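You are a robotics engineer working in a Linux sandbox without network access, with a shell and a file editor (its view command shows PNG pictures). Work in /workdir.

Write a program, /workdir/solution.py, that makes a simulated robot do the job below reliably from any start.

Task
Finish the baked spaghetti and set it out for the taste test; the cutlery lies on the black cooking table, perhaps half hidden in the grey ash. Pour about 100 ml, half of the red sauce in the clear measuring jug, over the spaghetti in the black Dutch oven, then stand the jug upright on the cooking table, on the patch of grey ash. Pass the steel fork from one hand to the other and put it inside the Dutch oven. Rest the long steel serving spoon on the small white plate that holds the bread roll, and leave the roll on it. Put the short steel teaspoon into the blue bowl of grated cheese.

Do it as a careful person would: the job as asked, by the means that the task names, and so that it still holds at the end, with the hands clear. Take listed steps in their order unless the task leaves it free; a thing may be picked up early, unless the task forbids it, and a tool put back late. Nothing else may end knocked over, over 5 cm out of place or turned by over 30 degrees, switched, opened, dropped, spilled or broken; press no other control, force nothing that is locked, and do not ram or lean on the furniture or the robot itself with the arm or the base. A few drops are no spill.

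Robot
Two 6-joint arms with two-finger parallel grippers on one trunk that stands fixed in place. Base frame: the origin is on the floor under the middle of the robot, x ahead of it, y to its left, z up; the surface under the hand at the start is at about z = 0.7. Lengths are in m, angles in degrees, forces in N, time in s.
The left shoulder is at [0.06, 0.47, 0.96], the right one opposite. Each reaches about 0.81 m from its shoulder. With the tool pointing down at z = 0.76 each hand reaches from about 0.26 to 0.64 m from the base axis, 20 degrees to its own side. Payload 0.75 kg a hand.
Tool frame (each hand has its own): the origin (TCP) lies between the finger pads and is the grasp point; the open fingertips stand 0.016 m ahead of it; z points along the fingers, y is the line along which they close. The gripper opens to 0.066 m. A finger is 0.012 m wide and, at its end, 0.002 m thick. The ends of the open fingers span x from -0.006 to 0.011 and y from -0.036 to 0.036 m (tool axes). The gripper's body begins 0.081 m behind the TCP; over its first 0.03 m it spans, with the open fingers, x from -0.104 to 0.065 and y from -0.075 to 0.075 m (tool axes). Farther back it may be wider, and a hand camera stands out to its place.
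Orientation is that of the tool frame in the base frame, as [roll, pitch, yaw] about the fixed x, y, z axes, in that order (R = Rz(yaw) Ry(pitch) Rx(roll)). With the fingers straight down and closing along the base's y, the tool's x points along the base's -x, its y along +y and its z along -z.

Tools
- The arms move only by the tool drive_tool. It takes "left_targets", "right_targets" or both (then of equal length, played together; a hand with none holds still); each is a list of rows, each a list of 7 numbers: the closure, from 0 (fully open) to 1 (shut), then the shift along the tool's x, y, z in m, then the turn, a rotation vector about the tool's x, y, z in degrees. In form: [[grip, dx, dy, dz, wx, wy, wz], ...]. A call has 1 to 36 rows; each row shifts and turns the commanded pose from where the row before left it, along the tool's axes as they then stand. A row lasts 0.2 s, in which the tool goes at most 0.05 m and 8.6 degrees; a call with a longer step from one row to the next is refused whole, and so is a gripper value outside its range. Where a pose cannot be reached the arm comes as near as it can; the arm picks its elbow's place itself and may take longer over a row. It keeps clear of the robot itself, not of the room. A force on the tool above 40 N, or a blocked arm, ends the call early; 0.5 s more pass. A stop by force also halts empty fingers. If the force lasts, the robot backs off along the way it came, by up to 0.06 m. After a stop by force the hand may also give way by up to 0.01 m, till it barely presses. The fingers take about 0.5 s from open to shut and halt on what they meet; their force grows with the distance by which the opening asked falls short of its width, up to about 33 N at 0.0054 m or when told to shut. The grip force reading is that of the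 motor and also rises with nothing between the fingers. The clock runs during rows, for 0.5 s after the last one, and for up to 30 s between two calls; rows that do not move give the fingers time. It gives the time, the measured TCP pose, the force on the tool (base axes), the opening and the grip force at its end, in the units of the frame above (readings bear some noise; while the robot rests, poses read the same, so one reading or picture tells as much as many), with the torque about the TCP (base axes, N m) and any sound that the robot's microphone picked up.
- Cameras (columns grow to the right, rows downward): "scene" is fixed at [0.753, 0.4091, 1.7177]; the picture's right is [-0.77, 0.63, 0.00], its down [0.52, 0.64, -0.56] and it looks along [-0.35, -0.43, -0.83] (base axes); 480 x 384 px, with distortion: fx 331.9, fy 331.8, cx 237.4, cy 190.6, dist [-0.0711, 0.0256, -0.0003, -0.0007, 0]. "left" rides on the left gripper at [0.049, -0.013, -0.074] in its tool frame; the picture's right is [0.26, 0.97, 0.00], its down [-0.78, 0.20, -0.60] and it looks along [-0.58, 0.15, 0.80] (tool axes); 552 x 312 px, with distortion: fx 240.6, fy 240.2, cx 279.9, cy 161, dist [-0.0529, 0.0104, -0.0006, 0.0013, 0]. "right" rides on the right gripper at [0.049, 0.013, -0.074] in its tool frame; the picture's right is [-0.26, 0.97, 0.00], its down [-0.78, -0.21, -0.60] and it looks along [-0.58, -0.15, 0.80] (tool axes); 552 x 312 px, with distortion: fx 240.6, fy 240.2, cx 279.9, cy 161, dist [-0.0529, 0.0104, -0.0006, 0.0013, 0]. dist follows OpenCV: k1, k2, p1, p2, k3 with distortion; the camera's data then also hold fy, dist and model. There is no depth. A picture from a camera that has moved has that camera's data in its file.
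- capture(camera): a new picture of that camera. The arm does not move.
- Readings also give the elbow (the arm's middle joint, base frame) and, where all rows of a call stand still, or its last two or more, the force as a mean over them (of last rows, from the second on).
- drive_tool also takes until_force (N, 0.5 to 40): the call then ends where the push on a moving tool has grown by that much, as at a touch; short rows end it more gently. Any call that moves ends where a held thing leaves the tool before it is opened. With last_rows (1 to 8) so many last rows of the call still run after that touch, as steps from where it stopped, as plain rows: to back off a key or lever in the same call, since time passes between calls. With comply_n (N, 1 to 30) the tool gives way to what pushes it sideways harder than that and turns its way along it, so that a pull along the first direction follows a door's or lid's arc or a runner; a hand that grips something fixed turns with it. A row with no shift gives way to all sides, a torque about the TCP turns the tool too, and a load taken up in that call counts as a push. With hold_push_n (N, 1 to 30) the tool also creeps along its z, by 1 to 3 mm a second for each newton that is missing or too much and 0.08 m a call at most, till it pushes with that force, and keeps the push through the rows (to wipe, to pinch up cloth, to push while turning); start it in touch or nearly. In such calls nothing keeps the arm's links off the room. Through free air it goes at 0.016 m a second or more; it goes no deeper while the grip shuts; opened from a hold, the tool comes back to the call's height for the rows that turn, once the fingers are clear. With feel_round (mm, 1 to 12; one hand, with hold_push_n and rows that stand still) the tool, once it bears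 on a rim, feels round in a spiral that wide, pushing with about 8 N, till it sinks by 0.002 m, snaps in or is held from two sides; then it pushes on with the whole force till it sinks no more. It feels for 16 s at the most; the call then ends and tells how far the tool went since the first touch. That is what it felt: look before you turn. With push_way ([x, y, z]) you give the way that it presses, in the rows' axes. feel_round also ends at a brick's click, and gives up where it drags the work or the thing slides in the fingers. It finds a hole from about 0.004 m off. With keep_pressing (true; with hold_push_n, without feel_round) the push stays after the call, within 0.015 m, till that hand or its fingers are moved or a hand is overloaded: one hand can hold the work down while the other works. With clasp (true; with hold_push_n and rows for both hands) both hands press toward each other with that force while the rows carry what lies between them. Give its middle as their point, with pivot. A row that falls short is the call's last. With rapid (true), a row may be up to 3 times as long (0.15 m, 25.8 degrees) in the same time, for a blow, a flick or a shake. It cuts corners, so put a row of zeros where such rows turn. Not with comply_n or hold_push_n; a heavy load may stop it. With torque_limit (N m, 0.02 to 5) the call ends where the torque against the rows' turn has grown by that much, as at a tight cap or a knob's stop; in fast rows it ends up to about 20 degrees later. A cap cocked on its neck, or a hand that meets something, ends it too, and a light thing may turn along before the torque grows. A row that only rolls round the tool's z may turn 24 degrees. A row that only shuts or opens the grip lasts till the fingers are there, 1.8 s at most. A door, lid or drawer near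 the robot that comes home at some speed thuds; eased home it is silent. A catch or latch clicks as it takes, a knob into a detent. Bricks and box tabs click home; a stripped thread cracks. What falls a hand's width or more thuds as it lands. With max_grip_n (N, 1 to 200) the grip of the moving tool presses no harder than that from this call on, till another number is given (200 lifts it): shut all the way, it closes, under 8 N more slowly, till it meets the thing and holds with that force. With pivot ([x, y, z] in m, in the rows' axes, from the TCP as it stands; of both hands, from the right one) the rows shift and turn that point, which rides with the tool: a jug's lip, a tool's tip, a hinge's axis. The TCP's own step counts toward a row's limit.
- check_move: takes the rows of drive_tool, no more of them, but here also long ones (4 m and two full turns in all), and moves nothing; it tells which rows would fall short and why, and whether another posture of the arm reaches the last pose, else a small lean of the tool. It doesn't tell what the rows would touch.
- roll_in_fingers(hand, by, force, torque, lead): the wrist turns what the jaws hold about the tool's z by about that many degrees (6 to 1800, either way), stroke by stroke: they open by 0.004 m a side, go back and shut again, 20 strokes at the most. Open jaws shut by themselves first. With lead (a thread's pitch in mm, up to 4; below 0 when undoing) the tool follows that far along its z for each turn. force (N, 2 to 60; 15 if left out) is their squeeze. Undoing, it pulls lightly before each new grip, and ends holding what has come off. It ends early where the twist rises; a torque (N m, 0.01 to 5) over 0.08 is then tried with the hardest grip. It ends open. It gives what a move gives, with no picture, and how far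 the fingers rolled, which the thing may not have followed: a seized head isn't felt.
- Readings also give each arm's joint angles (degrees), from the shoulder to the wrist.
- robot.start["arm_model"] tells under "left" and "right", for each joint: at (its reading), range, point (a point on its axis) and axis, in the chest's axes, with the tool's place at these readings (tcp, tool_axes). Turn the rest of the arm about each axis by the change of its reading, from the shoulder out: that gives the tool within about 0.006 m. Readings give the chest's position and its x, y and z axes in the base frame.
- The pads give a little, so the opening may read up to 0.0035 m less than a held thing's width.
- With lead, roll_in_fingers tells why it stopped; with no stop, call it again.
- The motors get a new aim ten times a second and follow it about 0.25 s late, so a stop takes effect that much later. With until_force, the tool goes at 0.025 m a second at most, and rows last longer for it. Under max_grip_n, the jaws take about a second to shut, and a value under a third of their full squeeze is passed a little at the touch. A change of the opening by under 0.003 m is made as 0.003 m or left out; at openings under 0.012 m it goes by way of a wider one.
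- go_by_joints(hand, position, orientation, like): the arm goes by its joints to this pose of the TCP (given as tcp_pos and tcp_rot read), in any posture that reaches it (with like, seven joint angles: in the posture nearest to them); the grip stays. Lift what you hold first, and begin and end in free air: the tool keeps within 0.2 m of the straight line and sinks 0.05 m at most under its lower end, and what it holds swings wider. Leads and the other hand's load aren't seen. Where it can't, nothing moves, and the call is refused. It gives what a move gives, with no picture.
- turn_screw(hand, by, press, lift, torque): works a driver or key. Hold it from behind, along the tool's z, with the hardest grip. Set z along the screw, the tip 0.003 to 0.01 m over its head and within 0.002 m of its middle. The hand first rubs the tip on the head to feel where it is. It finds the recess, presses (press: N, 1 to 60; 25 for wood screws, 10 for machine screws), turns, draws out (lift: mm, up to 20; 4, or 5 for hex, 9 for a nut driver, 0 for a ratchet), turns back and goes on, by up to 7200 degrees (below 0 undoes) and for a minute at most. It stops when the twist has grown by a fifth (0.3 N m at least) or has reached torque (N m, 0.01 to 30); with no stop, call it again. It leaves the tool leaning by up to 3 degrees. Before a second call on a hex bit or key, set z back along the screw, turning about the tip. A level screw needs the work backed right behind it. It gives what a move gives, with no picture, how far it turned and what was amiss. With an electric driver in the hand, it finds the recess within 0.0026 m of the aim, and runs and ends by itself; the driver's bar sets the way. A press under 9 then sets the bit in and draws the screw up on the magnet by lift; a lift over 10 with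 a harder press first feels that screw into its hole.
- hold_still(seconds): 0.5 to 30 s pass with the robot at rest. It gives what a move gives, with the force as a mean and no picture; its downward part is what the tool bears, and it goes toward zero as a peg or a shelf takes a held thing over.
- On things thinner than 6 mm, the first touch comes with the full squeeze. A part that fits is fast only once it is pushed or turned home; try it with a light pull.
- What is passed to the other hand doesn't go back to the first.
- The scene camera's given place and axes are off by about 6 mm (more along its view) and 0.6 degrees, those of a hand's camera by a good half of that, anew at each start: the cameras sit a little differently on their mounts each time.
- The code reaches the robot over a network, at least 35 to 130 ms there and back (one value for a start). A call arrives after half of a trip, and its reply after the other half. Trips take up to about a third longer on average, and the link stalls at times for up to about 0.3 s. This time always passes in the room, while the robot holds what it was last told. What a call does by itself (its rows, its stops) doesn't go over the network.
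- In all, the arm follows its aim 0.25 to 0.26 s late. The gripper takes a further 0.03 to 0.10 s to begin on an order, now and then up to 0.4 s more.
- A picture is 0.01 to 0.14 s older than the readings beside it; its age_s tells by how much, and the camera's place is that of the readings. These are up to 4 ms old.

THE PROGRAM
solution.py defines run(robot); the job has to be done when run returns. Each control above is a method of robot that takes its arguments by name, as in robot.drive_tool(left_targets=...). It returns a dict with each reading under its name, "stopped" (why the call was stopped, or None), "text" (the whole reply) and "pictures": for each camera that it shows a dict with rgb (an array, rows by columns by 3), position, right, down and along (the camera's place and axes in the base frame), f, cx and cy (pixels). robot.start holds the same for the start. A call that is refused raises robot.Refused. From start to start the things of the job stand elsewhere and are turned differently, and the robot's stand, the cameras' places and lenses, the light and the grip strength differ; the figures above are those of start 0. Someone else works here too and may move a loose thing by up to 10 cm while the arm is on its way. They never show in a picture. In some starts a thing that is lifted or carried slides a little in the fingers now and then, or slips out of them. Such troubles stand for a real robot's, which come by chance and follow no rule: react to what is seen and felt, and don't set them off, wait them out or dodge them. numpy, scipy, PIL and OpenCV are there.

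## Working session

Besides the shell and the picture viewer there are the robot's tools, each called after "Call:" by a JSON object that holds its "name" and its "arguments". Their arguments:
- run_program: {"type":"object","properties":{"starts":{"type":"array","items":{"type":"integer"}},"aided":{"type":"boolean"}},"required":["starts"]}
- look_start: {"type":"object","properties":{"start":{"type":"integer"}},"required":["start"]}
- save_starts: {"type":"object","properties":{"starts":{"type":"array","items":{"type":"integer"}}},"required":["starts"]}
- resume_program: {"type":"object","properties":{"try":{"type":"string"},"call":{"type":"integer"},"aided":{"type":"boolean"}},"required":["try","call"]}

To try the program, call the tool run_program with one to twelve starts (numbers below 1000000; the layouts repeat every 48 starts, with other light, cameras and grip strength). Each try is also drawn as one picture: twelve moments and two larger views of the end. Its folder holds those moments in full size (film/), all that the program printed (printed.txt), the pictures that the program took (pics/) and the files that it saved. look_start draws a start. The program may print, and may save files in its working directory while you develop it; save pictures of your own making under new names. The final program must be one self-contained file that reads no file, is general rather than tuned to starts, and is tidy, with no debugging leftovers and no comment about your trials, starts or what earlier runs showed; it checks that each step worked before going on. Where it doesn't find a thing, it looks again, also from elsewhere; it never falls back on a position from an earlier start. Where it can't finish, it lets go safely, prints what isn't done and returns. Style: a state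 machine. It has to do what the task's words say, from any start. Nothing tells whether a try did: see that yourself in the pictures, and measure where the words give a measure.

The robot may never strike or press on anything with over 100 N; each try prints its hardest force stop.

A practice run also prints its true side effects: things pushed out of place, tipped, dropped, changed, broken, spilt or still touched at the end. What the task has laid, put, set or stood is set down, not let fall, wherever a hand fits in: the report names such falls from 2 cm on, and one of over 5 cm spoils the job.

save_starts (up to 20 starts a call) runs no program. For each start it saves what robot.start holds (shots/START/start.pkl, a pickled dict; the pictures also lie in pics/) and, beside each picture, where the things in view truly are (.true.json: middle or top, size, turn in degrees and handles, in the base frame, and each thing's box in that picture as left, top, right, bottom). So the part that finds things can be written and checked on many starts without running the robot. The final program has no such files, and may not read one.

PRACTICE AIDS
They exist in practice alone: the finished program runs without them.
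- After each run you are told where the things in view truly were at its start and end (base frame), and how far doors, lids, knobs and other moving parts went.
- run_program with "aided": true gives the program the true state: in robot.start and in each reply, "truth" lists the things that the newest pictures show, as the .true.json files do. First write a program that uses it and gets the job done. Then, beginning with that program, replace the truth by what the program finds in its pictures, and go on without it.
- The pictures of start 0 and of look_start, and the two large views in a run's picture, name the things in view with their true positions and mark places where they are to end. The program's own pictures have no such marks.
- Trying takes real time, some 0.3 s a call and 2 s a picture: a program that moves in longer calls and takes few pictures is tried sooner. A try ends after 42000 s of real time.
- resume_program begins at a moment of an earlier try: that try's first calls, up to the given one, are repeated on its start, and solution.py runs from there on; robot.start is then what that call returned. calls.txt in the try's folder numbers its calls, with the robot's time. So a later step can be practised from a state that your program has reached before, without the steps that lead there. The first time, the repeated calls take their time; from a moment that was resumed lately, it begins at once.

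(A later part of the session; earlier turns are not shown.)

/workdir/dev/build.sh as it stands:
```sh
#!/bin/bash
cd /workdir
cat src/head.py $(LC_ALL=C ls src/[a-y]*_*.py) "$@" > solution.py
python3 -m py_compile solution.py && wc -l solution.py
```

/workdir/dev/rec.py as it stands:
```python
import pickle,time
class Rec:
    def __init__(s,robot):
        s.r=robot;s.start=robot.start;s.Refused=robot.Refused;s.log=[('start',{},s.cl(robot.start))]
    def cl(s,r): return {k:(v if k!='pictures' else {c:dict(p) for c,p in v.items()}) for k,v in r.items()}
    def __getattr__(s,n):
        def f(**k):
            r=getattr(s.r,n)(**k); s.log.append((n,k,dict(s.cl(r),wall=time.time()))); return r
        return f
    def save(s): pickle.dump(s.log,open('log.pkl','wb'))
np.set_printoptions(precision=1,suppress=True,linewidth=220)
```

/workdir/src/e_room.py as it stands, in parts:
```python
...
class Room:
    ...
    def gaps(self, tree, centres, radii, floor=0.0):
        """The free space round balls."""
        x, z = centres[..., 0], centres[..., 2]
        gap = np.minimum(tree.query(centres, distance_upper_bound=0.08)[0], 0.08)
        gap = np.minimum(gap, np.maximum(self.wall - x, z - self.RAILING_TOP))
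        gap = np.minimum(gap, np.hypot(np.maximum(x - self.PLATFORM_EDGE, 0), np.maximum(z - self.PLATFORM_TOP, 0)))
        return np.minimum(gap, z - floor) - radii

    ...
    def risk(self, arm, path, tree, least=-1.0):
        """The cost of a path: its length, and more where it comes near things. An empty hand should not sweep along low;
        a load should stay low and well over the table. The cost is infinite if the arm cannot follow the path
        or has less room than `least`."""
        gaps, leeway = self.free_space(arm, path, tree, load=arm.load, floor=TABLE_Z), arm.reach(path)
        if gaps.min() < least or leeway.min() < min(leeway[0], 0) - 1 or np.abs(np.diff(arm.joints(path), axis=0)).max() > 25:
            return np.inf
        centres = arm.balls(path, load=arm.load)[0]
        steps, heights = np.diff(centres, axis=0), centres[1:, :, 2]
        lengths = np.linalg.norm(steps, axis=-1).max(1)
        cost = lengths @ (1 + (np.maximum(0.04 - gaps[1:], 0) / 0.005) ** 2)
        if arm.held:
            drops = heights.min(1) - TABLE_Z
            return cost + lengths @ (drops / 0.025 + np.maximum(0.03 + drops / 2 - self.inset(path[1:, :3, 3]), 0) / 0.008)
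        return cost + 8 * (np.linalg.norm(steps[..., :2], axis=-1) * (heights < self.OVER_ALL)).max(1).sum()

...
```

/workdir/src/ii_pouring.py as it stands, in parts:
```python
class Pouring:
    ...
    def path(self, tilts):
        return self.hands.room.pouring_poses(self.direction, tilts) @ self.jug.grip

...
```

```bash
cd /workdir && cat src/ee_plans.py; cat dev/t74.py
```

```text
# ------------------------------------------------------------------ plans

Move = namedtuple("Move", "cost arm grip goal")


class Planner(Room):
    """Chooses where things are put, by which arm and with which grip."""

    HOVER = 0.008
    POURING_HEIGHT = 0.885
    SETTING_ASIDE = 3.0

    def __init__(self, arms):
        super().__init__(arms)
        self.fork_passed = False

    def loose_pieces(self):
        """The cutlery that still lies on the table."""
        return [thing for thing in map(self.things.get, CUTLERY) if thing.standing and not thing.done]

    def picking_costs(self, arm, thing, grips):
        return grips.costs + self.difficulty(arm, thing.pose @ grips.poses, grips.opening, (thing,))

    def putting_costs(self, arm, poses, grips, ignore):
        """A thing that is in the hand already may sit a little otherwise than planned, so it is allowed less room."""
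        return self.difficulty(arm, raised(poses, self.HOVER), grips.release, ignore, 0.4 if arm.held is ignore[0] else 1.0)

    def best_move(self, thing, arms, grips, goals, costs, ignore=()):
        """The cheapest way to bring a thing to one of the goals, or None. A thing that is nowhere is picked up at no cost."""
        best = Move(np.inf, None, None, None)
        for arm in arms:
            if thing.pose is None:
                poses, first = grips.poses, grips.costs
            elif arm.held is thing:
                poses, first = thing.grip[None], np.zeros(1)
            elif thing.standing and not arm.held:
                poses, first = grips.poses, self.picking_costs(arm, thing, grips)
            else:
                continue
            total = (first[:, None] + costs).ravel()
            order = cheapest(total, 30000)
            order = order[arm.leeway(arm.joints(goals[order % len(goals)] @ poses[order // len(goals)])) > -6]
            for part in np.array_split(order, len(order) // 300 + 1):
                if not len(part) or total[part[0]] > best.cost - 0.3:
                    break
                grip, goal = poses[part // len(goals)], goals[part % len(goals)]
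                full = total[part] + self.putting_costs(arm, goal @ grip, arm.grips if arm.held is thing else grips, (thing, *ignore))
                if full.min() < best.cost:
                    best = Move(full.min(), arm, grip[full.argmin()], goal[full.argmin()])
        return best if best.arm else None

    def room_costs(self, thing, poses, ignore=()):
        """The cost of leaving a thing in each of the poses, for its nearness to other things there and on the way down."""
        rough = thing.shape.rough
        points = carry(poses, rough if thing.shape.radius else np.vstack([rough, rough + 0.115 * UP]))
        gap = self.gaps(self.obstacles((thing, *ignore)), points, 0.0).min(-1)
        for other in self.things.values():
            if other.standing and other.shape.radius and other not in (thing, *ignore):
                gap = np.minimum(gap, np.linalg.norm((points - other.centre)[..., :2], axis=-1).min(-1) - other.shape.radius + 0.01)
        return np.where(gap > 0.011, np.maximum(0.03 - gap, 0) / 0.01, np.inf)

    def places(self, thing, spots, ignore=()):
        """Poses in which a thing has room at the given spots of the table, their costs and their spots' numbers."""
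        spot, yaw = combinations(np.arange(len(spots)), np.arange(0, 360, 30 if thing.shape.radius else 15))
        poses = lying(spots[spot, 0], spots[spot, 1], yaw)
        foot = carry(poses, thing.shape.rough[thing.shape.rough[:, 2] < 0.025])
        inside = self.inset(foot).min(-1) > (0.015 if thing.shape.radius else 0.004)
        costs = self.room_costs(thing, poses[inside], ignore) + np.maximum(0.07 - self.inset(poses[inside, :3, 3]), 0) / 0.03
        return tuple(values[np.isfinite(costs)] for values in (poses[inside], costs, spot[inside]))

    # cutlery

    def homes(self, thing):
        """The poses in which a piece of cutlery may be left at its place, and their costs."""
        name, rests = HOMES[thing.name]
        holder, roll = self.things[name], self.things["roll"]
        poses = holder.pose @ rests
        costs = self.room_costs(thing, poses, (holder, roll))
        if name == "plate":
            costs += np.maximum(0.015 - cKDTree(roll.points()).query(carry(poses, thing.shape.surface))[0].min(-1), 0) / 0.004
        return poses[np.isfinite(costs)], costs[np.isfinite(costs)]

    def endings(self, thing, arm, grips):
        """The costs of leaving a piece of cutlery by each grip (rows) in each of its poses at home (columns)."""
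        goals, costs = self.homes(thing)
        return grips.costs[:, None] + costs + self.putting_costs(arm, goals @ grips.poses[:, None], grips, (thing,))

    def useful_grips(self, thing, arm, grips):
        """The grips by which an arm can bring a piece of cutlery home."""
        return grips.priced(self.endings(thing, arm, grips).min(1, initial=np.inf))

    def takers(self, thing):
        """The arms that may pick up a piece of cutlery, each with its grips."""
        if thing.name == "fork" and not self.fork_passed:
            return {self.left: GRIPS["fork"]}
        return {arm: self.useful_grips(thing, arm, GRIPS[thing.name]) for arm in self.layers(thing)}

    def layers(self, thing):
        """The arms that may bring a piece of cutlery home."""
        return [self.right] if thing.name == "fork" else self.arms

    def handover(self):
        """The move of the right hand that takes the fork from the left, or None. Its goal is the fork's pose then."""
        fork = self.left.held
        grips = self.useful_grips(fork, self.right, PASSING_GRIPS)
        giving, taking = hand_balls(GRIPS["fork"].release), hand_balls(grips.opening)
        gaps = np.array([(cdist(carry(grip, taking[:, :3]), carry(fork.grip, giving[:, :3])) - taking[:, 3:] - giving[:, 3]).min()
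                         for grip in grips.poses])
        grips = grips.priced(np.where(gaps > 0.008, grips.costs + np.maximum(0.025 - gaps, 0) / 0.004, np.inf))

        x, y, z, yaw, roll = combinations((0.32, 0.38, 0.44), (-0.06, 0.03, 0.12), np.arange(0.86, 1.08, 0.04),
                                          (-20, 0, 20, 160, 180, 200), (80, 95))
        poses = shift(x, y, z) @ turn("z", yaw) @ turn("x", -roll * np.sign(heading(yaw)[:, 0]))
        free = self.clearance(self.left, poses @ fork.grip, self.obstacles(), load=self.left.load) > 0.035
        poses, costs = poses[free], ((z - 0.86) / 0.06 + np.abs(y - 0.03) / 0.1 + np.abs(x - 0.38) / 0.1)[free]
        costs += self.difficulty(self.left, poses @ fork.grip, GRIPS["fork"].release, ())
        best, tree = None, self.obstacles()
        for grip, cost in zip(grips.poses, grips.costs):
            total = cost + costs + self.difficulty(self.right, poses @ grip, grips.opening, ())
            total[self.free_space(self.right, poses @ grip, tree, grips.opening) < 0.035] = np.inf
            if total.min(initial=np.inf) < (best.cost if best else np.inf):
                best = Move(total.min(), self.right, grip, poses[total.argmin()])
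        return best

    # the jug

    def pouring_poses(self, direction, tilts):
        """Poses of the jug that keep its lip over the middle of the oven, and all of it above the rim."""
        poses = turn("z", direction + 180) @ turn("y", -np.asarray(tilts, float)) @ shift(-Gauge.SPOUT)
        lowest = carry(poses, SHAPES["jug"].rough)[..., 2].min(-1)
        return shift(*self.things["oven"].centre[:2], self.POURING_HEIGHT - lowest) @ poses

    def pouring_direction(self, grip):
        """The cost and the bearing of the best direction to pour in with a grip."""
        arm, jug = self.right, self.things["jug"]
        tree, load = self.obstacles((jug,)), carry(inverse(grip), jug.shape.rough)
        best = (np.inf, None)
        for direction in range(0, 360, 10):
            path = self.pouring_poses(direction, np.arange(0, 93, 4)) @ grip
            q = arm.joints(arm.as_read(path))
            if arm.leeway(q).min() > 1 and np.abs(np.diff(q, axis=0)).max() < 18:
                gap = self.clearance(arm, path, tree, POURING_GRIPS.release, load).min()
                cost = np.maximum(15 - arm.leeway(q).min(), 0) / 4 + np.maximum(0.03 - gap, 0) / 0.004 + np.abs(q[-1] - q[0]).sum() / 200
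                best = min(best, (cost, direction)) if gap > 0.018 else best
        return best

    def pouring_grips(self):
        return POURING_GRIPS.priced(POURING_GRIPS.costs + [self.pouring_direction(grip)[0] for grip in POURING_GRIPS.poses])

    def hindered(self, thing, pose, arm, grip, jugs):
        """Whether the jug, standing in each of the poses `jugs`, would be in the way of a piece of cutlery
        or of the hand that grips it."""
        centres, radii = arm.balls(withdrawn(pose @ grip, np.array([0, 0.04, 0.075])), GRIPS[thing.name].opening)
        piece = carry(pose, thing.shape.rough)
        balls = np.vstack([centres.reshape(-1, 3), piece]) - TABLE_Z * UP
        radii = np.r_[np.tile(radii, 3), np.zeros(len(piece))] + 0.012
        low = balls[:, 2] - radii < SHAPES["jug"].height
        body = cdist(jugs[:, :2, 3], balls[low, :2]) < radii[low] + np.interp(balls[low, 2], (0, 0.11, 0.145), (0.049, 0.058, 0.072))
        handle = cdist(jugs[:, :2, 3] + 0.093 * jugs[:, :2, 0], balls[low, :2]) < radii[low] + 0.014
        return (body | handle).any(1)

    def home_barred(self, thing, jugs):
        """Whether the jug, standing in each of the poses, would bar all ways of leaving a piece of cutlery at home."""
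        barred, grips, (goals, _) = np.ones(len(jugs), bool), GRIPS[thing.name], self.homes(thing)
        for arm in self.arms:
            for k in cheapest(self.endings(thing, arm, grips).ravel(), 300):
                if barred.any():
                    barred[barred] = self.hindered(thing, goals[k % len(goals)], arm, grips.poses[k // len(goals)], jugs[barred])
        return barred

    def tolls(self, thing, takers, poses, jugs):
        """The cost of picking a piece of cutlery up from each of the poses (rows),
        with the jug standing in each of the poses `jugs` (columns)."""
        result = np.full((len(poses), len(jugs)), np.inf)
        for arm, grips in takers.items():
            for k in cheapest(grips.costs, 20):
                costs = grips.costs[k] + self.difficulty(arm, poses @ grips.poses[k], grips.opening, (thing, self.things["jug"]))
                for row, pose, cost in zip(result, poses, costs):
                    better = np.flatnonzero(row > cost + 1)
                    if len(better):
                        row[better[~self.hindered(thing, pose, arm, grips.poses[k], jugs[better])]] = cost
        return result

    def moves_aside(self, thing):
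        """Moves of a piece of cutlery to free places: the cheapest ones and a sample of the rest."""
        goals, costs = self.free_places(thing)
        order = np.argsort(costs)
        order = np.r_[order[:80], order[80::len(order) // 120 + 1]]
        grips, moves = GRIPS[thing.name], {}
        for arm in self.arms:
            picking = self.picking_costs(arm, thing, grips)
            for k in cheapest(picking, 0 if arm.held else 16):
                rows = [row for row in order if row not in moves or moves[row].cost > picking[k] + costs[row] + 1]
                totals = picking[k] + costs[rows] + self.putting_costs(arm, goals[rows] @ grips.poses[k], grips, (thing,))
                for row, total in zip(rows, totals):
                    if total < (moves[row].cost if row in moves else np.inf):
                        moves[row] = Move(total, arm, grips.poses[k], goals[row])
        return list(moves.values())

    def ash_plan(self, ash):
        """The poses on the ash in which the jug leaves all cutlery within reach, with their costs;
        and a piece of cutlery with its move, if one has to be set aside first."""
        jug, pieces, (spots, spot_costs) = self.things["jug"], self.loose_pieces(), ash
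        poses, costs, spot = self.places(jug, spots, pieces)
        with jug.supposed_at(None):
            takers = [self.takers(piece) for piece in pieces]
            barred = sum(self.home_barred(piece, poses) for piece in pieces if piece.name != "fork")
        costs = np.where(barred, np.inf, costs + spot_costs[spot])
        tolls = [self.tolls(piece, grips, piece.pose[None], poses) for piece, grips in zip(pieces, takers)]
        places = poses, costs + sum(toll[0] for toll in tolls)

        def best_stand():
            with jug.supposed_at(None):
                return self.best_move(jug, [self.left], GRIPS["jug"], poses, costs + sum(toll.min(0) for toll in tolls), pieces)

        best = best_stand()
        if best and best.cost < sum(toll.min() for toll in tolls) + costs.min() + self.SETTING_ASIDE + 1:
            return places, None
        asides = [self.moves_aside(piece) for piece in pieces]
        for k, moves in enumerate(asides):
            after = self.tolls(pieces[k], takers[k], np.array([move.goal for move in moves]).reshape(-1, 4, 4), poses)
            tolls[k] = np.vstack([tolls[k], after + np.array([move.cost + self.SETTING_ASIDE for move in moves])[:, None]])
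        best = best_stand()
        for piece, moves, toll in zip(pieces, asides, tolls) if best else ():
            choice = toll[:, np.argmin(sum(apart(poses, best.goal)))].argmin()
            if choice:
                return places, (piece, moves[choice - 1])
        return places, None

    # places in between

    def best_pick(self, thing, takers):
        """The cheapest way for one of the takers to pick a thing up, or None."""
        moves = [Move(cost, arm, grip, None) for arm, grips in takers.items()
                 for grip, cost in zip(grips.poses, self.picking_costs(arm, thing, grips))]
        return min((move for move in moves if np.isfinite(move.cost)), key=lambda move: move.cost, default=None)

    def free_places(self, thing):
        """Poses in which a thing can be put down for a while, and their costs."""
        corner, step = self.table.centre[:2], 0.04 if thing.name == "teaspoon" else 0.022
        spots = level_grid((corner[0] + 0.03, -0.16), corner + (TABLE_DEPTH - 0.03, -0.025), step, TABLE_Z).reshape(-1, 3)
        poses, costs, _ = self.places(thing, spots)
        distance, angle = apart(poses, thing.pose)
        if thing.grip is not None and thing.grip[2, 2] > 0:
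            poses = raised(poses, 0.008) @ FORK_ON_ITS_FACE
        return poses, costs + distance / 0.2 + angle / 180

    def stopovers(self, thing, takers):
        """Free places from which one of the takers can pick a thing up, and their costs.
        The jug should keep no hand from the cutlery there."""
        poses, costs = self.free_places(thing)
        for piece in self.loose_pieces() if thing.name == "jug" else ():
            toll = self.tolls(piece, dict.fromkeys(self.arms, GRIPS[piece.name]), piece.pose[None], poses)[0]
            costs += 8.0 * np.isinf(toll)
        picking = np.full(len(poses), np.inf)
        for arm, grips in takers.items():
            for k in np.argsort(grips.costs, kind="stable")[::len(grips.costs) // 12 + 1]:
                open_to = picking > grips.costs[k] + 0.5
                cost = grips.costs[k] + self.difficulty(arm, poses[open_to] @ grips.poses[k], grips.opening, (thing,))
                picking[open_to] = np.minimum(picking[open_to], cost)
        return poses, costs + picking
# routes of loads: highest level, least gap, worst overhang
from rl import *
import time
D={}
for run in sys.argv[1:]:
    R=Run(run);o=''
    for k,t in R.marks:
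        if t not in('>put','>pass_fork'): continue
        P=R.room(k);arm=[a for a in P.arms if a.held][0];th=arm.held
        nxt=[j for j,t in R.marks if j>k and t in('>let_go','>recover','>grasp')][0]
        other=P.other(arm);other.read=shift(.28,other.shoulder[1],1.12)@turn('y',180)
        if t=='>pass_fork': goal=P.handover().goal@th.grip
        elif R.log[nxt][2]['tag']!='>let_go': continue
        else: p,g,_=R.log[nxt][2]['things'][th.name];goal=raised(p@g,.045 if th.name=='jug' else .075)
        t0=time.process_time();path=P.route(arm,goal);dt=time.process_time()-t0
        if path is None: o+=' NONE';continue
        low=carry(path,arm.load)[...,2].min(1)-TABLE_Z
        tree=P.obstacles(arm=other);gap=P.free_space(arm,path,tree,load=arm.load)
        l=carry(inverse(P.table.pose),path[:,:3,3]);ins=np.minimum(l[:,0],-l[:,1]);over=(.03+low/2-ins)
        D.setdefault((th.name[:4],arm.name[0],t[1:4]),[]).append([low.max()*1e3,(gap.min()-min(gap[0],gap[-1],.04))*1e3,gap.min()*1e3,over.max()*1e3,dt*1e3])
for k,v in D.items(): print(k,len(v),*[f'{n} {np.round(np.percentile(np.array(v)[:,i],[0,10,50,90,100])).astype(int)}' for i,n in enumerate(('top','loss','gap','over','ms'))])
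```

```bash
cd /workdir && export OMP_NUM_THREADS=1 OPENBLAS_NUM_THREADS=1; (timeout 570 python3 dev/t30.py $(seq 0 23) > /tmp/t30a.txt 2>&1 & timeout 570 python3 dev/t30.py $(seq 24 47) > /tmp/t30b.txt 2>&1; wait); wc -l /tmp/t30a.txt /tmp/t30b.txt; grep -E "NONE|NO |LOOP|Error" /tmp/t30a.txt /tmp/t30b.txt | cut -c1-250; head -3 /tmp/t30a.txt | cut -c1-300
```

```text
  24 /tmp/t30a.txt
  24 /tmp/t30b.txt
  48 total
 0 as-ser:l2 [7] pour2 mid:r0 ash7 d34 fork1h4 ser:l5 tea:l1 16+2s
 1 as-ser:l1 as-tea:l1 [13] pour3 mid:r0 ash13 d45 fork1h4 ser:l4 tea:l7 21+2s
 2 as-ser:l1 [8] pour2 mid:r0 ash8 d34 fork0h4 ser:l5 tea:l0 13+2s
```

```bash
cd /workdir && cat src/g_watch.py; ls runs | tail -30 | tr '\n' ' '
```

```text
# ------------------------------------------------------------------ looking

class Lookout:
    """Moves the arms about, takes pictures and keeps the room's record up to date."""

    NEAR_CORNER, FAR_CORNER = np.array([0.21, -0.58]), np.array([0.68, 0.46])
    SLANTS = (0, 12, 24, 36, 48)
    LEAST_SIGHT = 0.2
    # The least evidence that a thing lies where it was let go.
    AT_REST = {"jug": 0.5, "fork": 0.5, "serving spoon": 0.8, "teaspoon": 0.9}

    def __init__(self, robot):
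        self.robot = robot
        self.left, self.right = self.arms = [Arm(robot, name) for name in ("left", "right")]
        self.room = Planner(self.arms)
        self.things = self.room.things
        self.map = TableMap(self.arms)
        self.views = []
        self.scene = View(robot.start["pictures"]["scene"])
        self.ash = None

    def go(self, arm, *goals):
        """Moves an arm to the first of the goals to which there is a free way."""
        for goal in goals:
            path = self.room.route(arm, goal)
            if path is not None:
                arm.follow(path, 0.7 if arm.held else 1.0)
                return
        raise Setback(f"the {arm.name} arm has no free way")

    def park(self, arm):
        """Takes an arm out of the way, high over its own side."""
        rest = shift(0.28, arm.shoulder[1], 1.12) @ turn("y", 180)
        if arm.held:
            rest = rest @ turn("z", np.clip(arm.joints(arm.read)[5], -120, 120))
        if apart(arm.pose, rest)[0] > 0.04:
            self.go(arm, rest)

    def snap(self, arm):
        """Takes a picture with a hand's camera and finds from where it was taken."""
        view = View(self.robot.capture(camera=arm.name)["pictures"][arm.name], arm)
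        view = view.without([cloud for hand in self.arms if hand.held
                             for cloud in hulls(hand.held, hand.pose @ inverse(hand.held.grip))])
        self.map.add(view)
        return view

    def look(self, arm, points, distance, earlier):
        """Takes a picture of the points from a direction in which the earlier views have not seen them."""
        if not arm.held:
            arm.asked_opening = FULL_OPENING
        self.park(self.room.other(arm))
        for farther in (0, 0.08, 0.16):
            poses = self.room.outlooks(arm, points, distance + farther, self.SLANTS, earlier)
            if len(poses):
                self.go(arm, *poses[:12])
                return self.snap(arm)
        raise Setback(f"the {arm.name} hand finds no place to look from")

    def looker(self, spot):
        """The arm that is to look at a spot: the nearer one, unless the jug fills its camera's view."""
        arm = self.left if spot[1] > 0.04 else self.right
        return self.room.other(arm) if arm.held is self.things["jug"] else arm

    def look_at(self, shape, pose, earlier):
        """Takes a close picture of a thing."""
        points = carry(pose, shape.outline)
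        distance = 0.1 + 1.1 * np.linalg.norm(points - points.mean(0), axis=1).max()
        return self.look(self.looker(pose[:3, 3]), points[::len(points) // 24 + 1], max(distance, 0.2), earlier)

    def look_over(self, low, high, level, count, earlier=()):
        """Adds pictures of a part of the table to the views."""
        points = level_grid(low, high, 0.04, level).reshape(-1, 3)
        arm = self.looker(points.mean(0))
        for k in range(count):
            self.views.append(self.look(arm, points, 0.36 if k < 3 else 0.3, [*self.views, *earlier]))

    def survey(self):
        """Looks over the whole table, and finds the missing things and the loose cutlery on it."""
        for arm in self.arms if self.views else ():
            self.park(arm)
        wanted = [thing for thing in self.things.values() if thing.pose is None or thing in self.room.loose_pieces()]
        for thing in wanted:
            thing.pose = thing.last_seen = None
        earlier, self.views = self.views[-8:], []
        self.look_over((0.24, 0.02), (0.66, 0.44), 0.705, 6, earlier)
        self.look_over((0.24, -0.14), (0.62, 0.16), 0.74, 3, earlier)
        self.look_over((0.26, -0.52), (0.62, -0.16), 0.83, 2, earlier)
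        if not self.room.table.standing:
            self.calibrate()
            self.find(self.room.table)
        for thing in wanted:
            self.find(thing)
        if self.ash is None:
            self.ash = ash_spots(self.cleared(self.views), self.room.table.pose)

    def seek(self, things):
        """Looks for things round the places where they were last."""
        self.views, middle = [], np.inf
        for thing in things:
            spot, thing.last_seen = np.clip(thing.last_seen[:2], self.NEAR_CORNER + 0.09, self.FAR_CORNER - 0.09), None
            if np.linalg.norm(spot - middle) > 0.06:
                middle = spot
                self.look_over(spot - 0.14, spot + 0.15, TABLE_Z + thing.shape.height / 2, 3)
            self.find(thing)

    def calibrate(self):
        """Finds where each hand's camera truly sits, by where it sees the open fingers, and corrects the views."""
        for arm in self.arms:
            own = [view for view in self.views if view.arm is arm]
            arm.remount(finger_offset(own))
            for view in own:
                view.place(difference(view.tool, view.pose @ inverse(arm.mount)))
        self.map.adjust()
        for view in self.views:
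            if not view.located:
                view.place(view.basis @ view.arm.error_weights)

    def cleared(self, views, thing=None):
        """The views with only the bare table and the given thing left in them."""
        clouds = [cloud for other in self.things.values() if other.standing and other is not thing for cloud in hulls(other, other.pose)]
        return [view.without(clouds, self.room.table.pose) for view in views]

    def search(self, thing):
        """A thing's most likely pose, the evidence for it, and whether it clearly beats all other poses."""
        shape, views, distinct = thing.shape, [view.downward() for view in self.views], True
        if thing.name == "table":
            pose = find_by_colour(views, shape, (0.17, 0.30), (0.36, 0.52))
        elif thing.name == "oven":
            pose = find_by_colour(views, shape, self.NEAR_CORNER, self.FAR_CORNER)
        elif thing.name in CUTLERY:
            views = self.cleared(views, thing)
            pose, distinct = find_by_edges(views, shape, EdgeStack(views, *self.room.worktop))
        else:
            oven = self.things["oven"]
            views = [view.without(hulls(oven, oven.pose)) for view in views]
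            pose = find_by_colour(views, shape, *self.room.worktop)
            if thing.name == "jug":
                pose, distinct = find_handle(views, shape, pose)
        strength, sight = evidence(views, shape, pose)
        return pose, strength * (sight > 1.2), distinct

    def find(self, thing):
        """Finds a thing in the pictures, and looks more closely as long as they leave a doubt.
        A piece of cutlery that is not found does not keep the other things from being sought."""
        for looks in range(5):
            if looks:
                self.views.append(self.look_at(thing.shape, pose, self.views))
            pose, strength, distinct = self.search(thing)
            share = exposed(self.views, thing.shape, pose) if thing.name in CUTLERY else 1.0
            if strength > share * (0.7 - 0.05 * looks) and (distinct or looks > 2):
                thing.pose, thing.strength, thing.absences = pose, min(strength, 1.0), 0
                return
        if thing.name not in CUTLERY:
            raise Setback(f"the {thing.name} was not found")
        thing.absences += 1
        print(f"The {thing.name} was not found on the table.")

    def confirm(self, thing, views):
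        """Sharpens a thing's pose with fresh pictures. The last of them must not show that it has gone."""
        if thing.name in CUTLERY:
            views = self.cleared(views, thing)
        shape, last = thing.shape, views[-1:]
        pose = refine(last, shape, thing.pose, 0.01)
        here, sight = evidence(last, shape, pose)
        there, _ = evidence(last, shape, rival(*last, shape, pose), max(sight, 0.3))
        if sight > self.LEAST_SIGHT and (here < 0.3 * thing.strength or there > (1.1 + 0.2 * len(views)) * here):
            raise Setback(f"the {thing.name} is not where it was", thing)
        thing.pose = refine(views, shape, thing.pose, 0.01 / len(views))

    def follow_oven(self):
        """Checks the oven's place with the scene camera; a hand that is over it sees too little of it."""
        oven, view = self.things["oven"], View(self.robot.capture(camera="scene")["pictures"]["scene"])
        before, now = (find_by_colour([v], oven.shape, oven.centre[:2] - 0.13, oven.centre[:2] + 0.13) for v in (self.scene, view))
        if evidence([view], oven.shape, now)[0] > 0.8 and apart(now, np.array([before, oven.pose]))[0].min() > 0.032:
            self.scene, oven.pose = view, now
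            raise Setback("the oven has been moved")

    def verify(self, thing):
        """Checks in pictures that a thing is where a hand has just let it go."""
        arm = min(self.arms, key=lambda arm: apart(arm.pose, thing.pose)[0])
        views, spread = [], (0.008, 0.008, 0.007, 8, 5, 8) if thing.name in CUTLERY else (0.006, 0.006, 0.002, 0, 0, 5)
        shape = FORK_TINES if thing.name == "fork" else thing.shape
        for looks in range(3):
            views.append(self.look_at(shape, thing.pose, views) if looks else self.snap(arm))
            pose = refine_freely(views[-1:], shape, thing.pose, thing.pose @ shift(shape.outline.mean(0)), spread)
            strength, sight = evidence(views[-1:], shape, pose)
            if sight > 0.3 and strength > self.AT_REST[thing.name]:
                thing.checked = True
                return
        thing.absences += 1
        raise Setback(f"the {thing.name} is not seen where it was put", thing)
027_start67 027_start72 027_start73 027_start81 027_start83 027_start89 028_start116 028_start117 028_start118 028_start123 028_start124 028_start126 028_start127 028_start128 028_start130 028_start133 028_start134 028_start135 029_start130 029_start136 029_start138 029_start139 029_start140 029_start141 029_start142 029_start143 029_start63 029_start66 029_start72 029_start81 
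```

```bash
cd /workdir && export OMP_NUM_THREADS=1 OPENBLAS_NUM_THREADS=1; rm -rf /tmp/srcA /tmp/srcB; cp -r src /tmp/srcA; cp -r src /tmp/srcB
python3 - <<'E'
import sys
sys.path.insert(0,'dev'); from ed import sub
sub('/tmp/srcA/e_room.py',("cost = lengths @ (1 + (np.maximum(0.04 - gaps[1:], 0) / 0.005) ** 2)","cost = lengths @ (1 + (np.maximum(0.04 - gaps[1:], 0) / (0.0025 if arm.held else 0.005)) ** 2)"))
sub('/tmp/srcB/e_room.py',("cost = lengths @ (1 + (np.maximum(0.04 - gaps[1:], 0) / 0.005) ** 2)","cost = lengths @ (1 + (np.maximum(0.04 - gaps[1:], 0) / 0.005) ** 2 + (np.maximum(0.028 - gaps[1:], 0) / 0.001) ** 2)"))
E
cd dev; RUNS="029_start136 029_start138 029_start139 029_start140 029_start141 029_start142 029_start143 029_start63 029_start66 029_start72 029_start81 029_start130"
head -20 rl.py; (SRC=/tmp/srcA python3 t74.py $RUNS > /tmp/a.txt 2>&1 & SRC=/tmp/srcB python3 t74.py $RUNS > /tmp/b.txt 2>&1; wait); cat /tmp/a.txt; echo; cat /tmp/b.txt
```

```text
from lib import *
class Run:
    """a logged run of dev/dbg.py"""
    def __init__(s,run):
        s.log=load_log(run);s.rb=FakeRobot(s.log[0][2]);s.marks=[(k,r['tag']) for k,(n,a,r) in enumerate(s.log) if n=='mark']
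    def find(s,tag,n=0): return [k for k,t in s.marks if t==tag][n]
    def arms(s,k):
        arms=[Arm(s.rb,n) for n in('left','right')]
        m=[r for n,a,r in s.log[:k+1] if n=='mark'][-1];rd=[r for n,a,r in s.log[:k+1] if 'left_tcp_pos' in r][-1]
        for a,mo,w in zip(arms,m['mount'],m['w']): a.note(rd);a.mount=mo;a.error_weights=w;a.mask_margin=7
        return arms,m
    def room(s,k):
        arms,m=s.arms(k);P=Planner(arms);P.table.pose=m['table']
        for n,(p,g,d) in m['things'].items(): t=P.things[n];t.pose,t.grip,t.done=p,g,d
        for a,h in zip(arms,m['held']):
            if h: a.held=P.things[h];a.grips=GRIPS[h]
        P.ash=m['ash'];return P
    def view(s,k):
        n,a,r=s.log[k];cam=a['camera']
        if cam=='scene': v=View(r['pictures'][cam])
('teas', 'l', 'put') 19 top [ 76  76 155 224 228] loss [0 0 0 2 2] gap [ 4  6 15 42 42] over [-39 -18  27  99 105] ms [256 271 327 423 436]
('jug', 'r', 'put') 12 top [195 196 214 237 241] loss [-2 -2 -1  0  1] gap [35 37 39 40 41] over [-31  12  34  80  91] ms [176 225 389 534 586]
('jug', 'l', 'put') 15 top [ 45  80  97 108 108] loss [-1  0  0  2  2] gap [-1 15 33 42 42] over [-64 -35  -5  17  29] ms [106 127 167 253 345]
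('fork', 'l', 'pas') 13 top [189 195 227 263 269] loss [-3 -2  0  1  2] gap [-4 14 32 41 42] over [ 12  25  75 124 138] ms [217 242 330 385 418]
('fork', 'r', 'put') 11 top [226 227 269 280 281] loss [-12 -12   2   2   2] gap [24 28 42 42 42] over [-101    4   70  110  111] ms [113 190 280 347 369]
('serv', 'l', 'put') 14 top [ 77  85  90 197 218] loss [0 0 0 0 0] gap [ 5  7 15 27 31] over [-144 -108  -81   -1    3] ms [270 293 345 536 591]

('teas', 'l', 'put') 19 top [ 76  76 146 225 229] loss [-5  0  0  2  2] gap [ 4  6 15 42 42] over [-39 -19  10  99 103] ms [259 260 314 425 444]
('jug', 'r', 'put') 12 top [195 195 197 230 238] loss [-14  -7  -2   0   0] gap [26 33 38 40 40] over [-31   7  33  80 114] ms [175 215 457 576 625]
('jug', 'l', 'put') 15 top [ 45  47  97 107 108] loss [-10  -1   0   2   2] gap [-1 15 30 42 42] over [-64 -50  -5  17  29] ms [108 126 155 203 270]
('fork', 'l', 'pas') 13 top [189 190 227 260 269] loss [-15 -13   0   0   1] gap [-4 14 27 36 41] over [ 12  24  69 124 138] ms [232 247 284 392 404]
('fork', 'r', 'put') 11 top [226 226 239 280 281] loss [-16 -15   0   2   2] gap [24 24 37 42 42] over [-101  -19   86  110  111] ms [117 138 231 343 365]
('serv', 'l', 'put') 14 top [ 77  79  90 196 218] loss [0 0 0 0 0] gap [ 5  7 15 27 31] over [-144 -118  -84   -1    3] ms [270 295 348 536 577]
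```

```bash
cd /workdir && python3 - <<'E'
import sys
sys.path.insert(0,'dev'); from ed import sub
sub('src/e_room.py',("""        cost = lengths @ (1 + (np.maximum(0.04 - gaps[1:], 0) / 0.005) ** 2)
""","""        cost = lengths @ (1 + (np.maximum(0.04 - gaps[1:], 0) / (0.0025 if arm.held else 0.005)) ** 2)
"""))
E
dev/build.sh dev/rec.py dev/nopour.py dev/dbg.py; cat dev/nopour.py; python3 -c "import solution"; df -h /workdir | tail -1; du -sh runs
```

```text
2366 solution.py
def _fake(self,amount):
    self.hands.sauce-=amount
Pouring.pour_off=_fake
/dev/vda        252G  6.7G   75G   9% /
4.5G	runs
```

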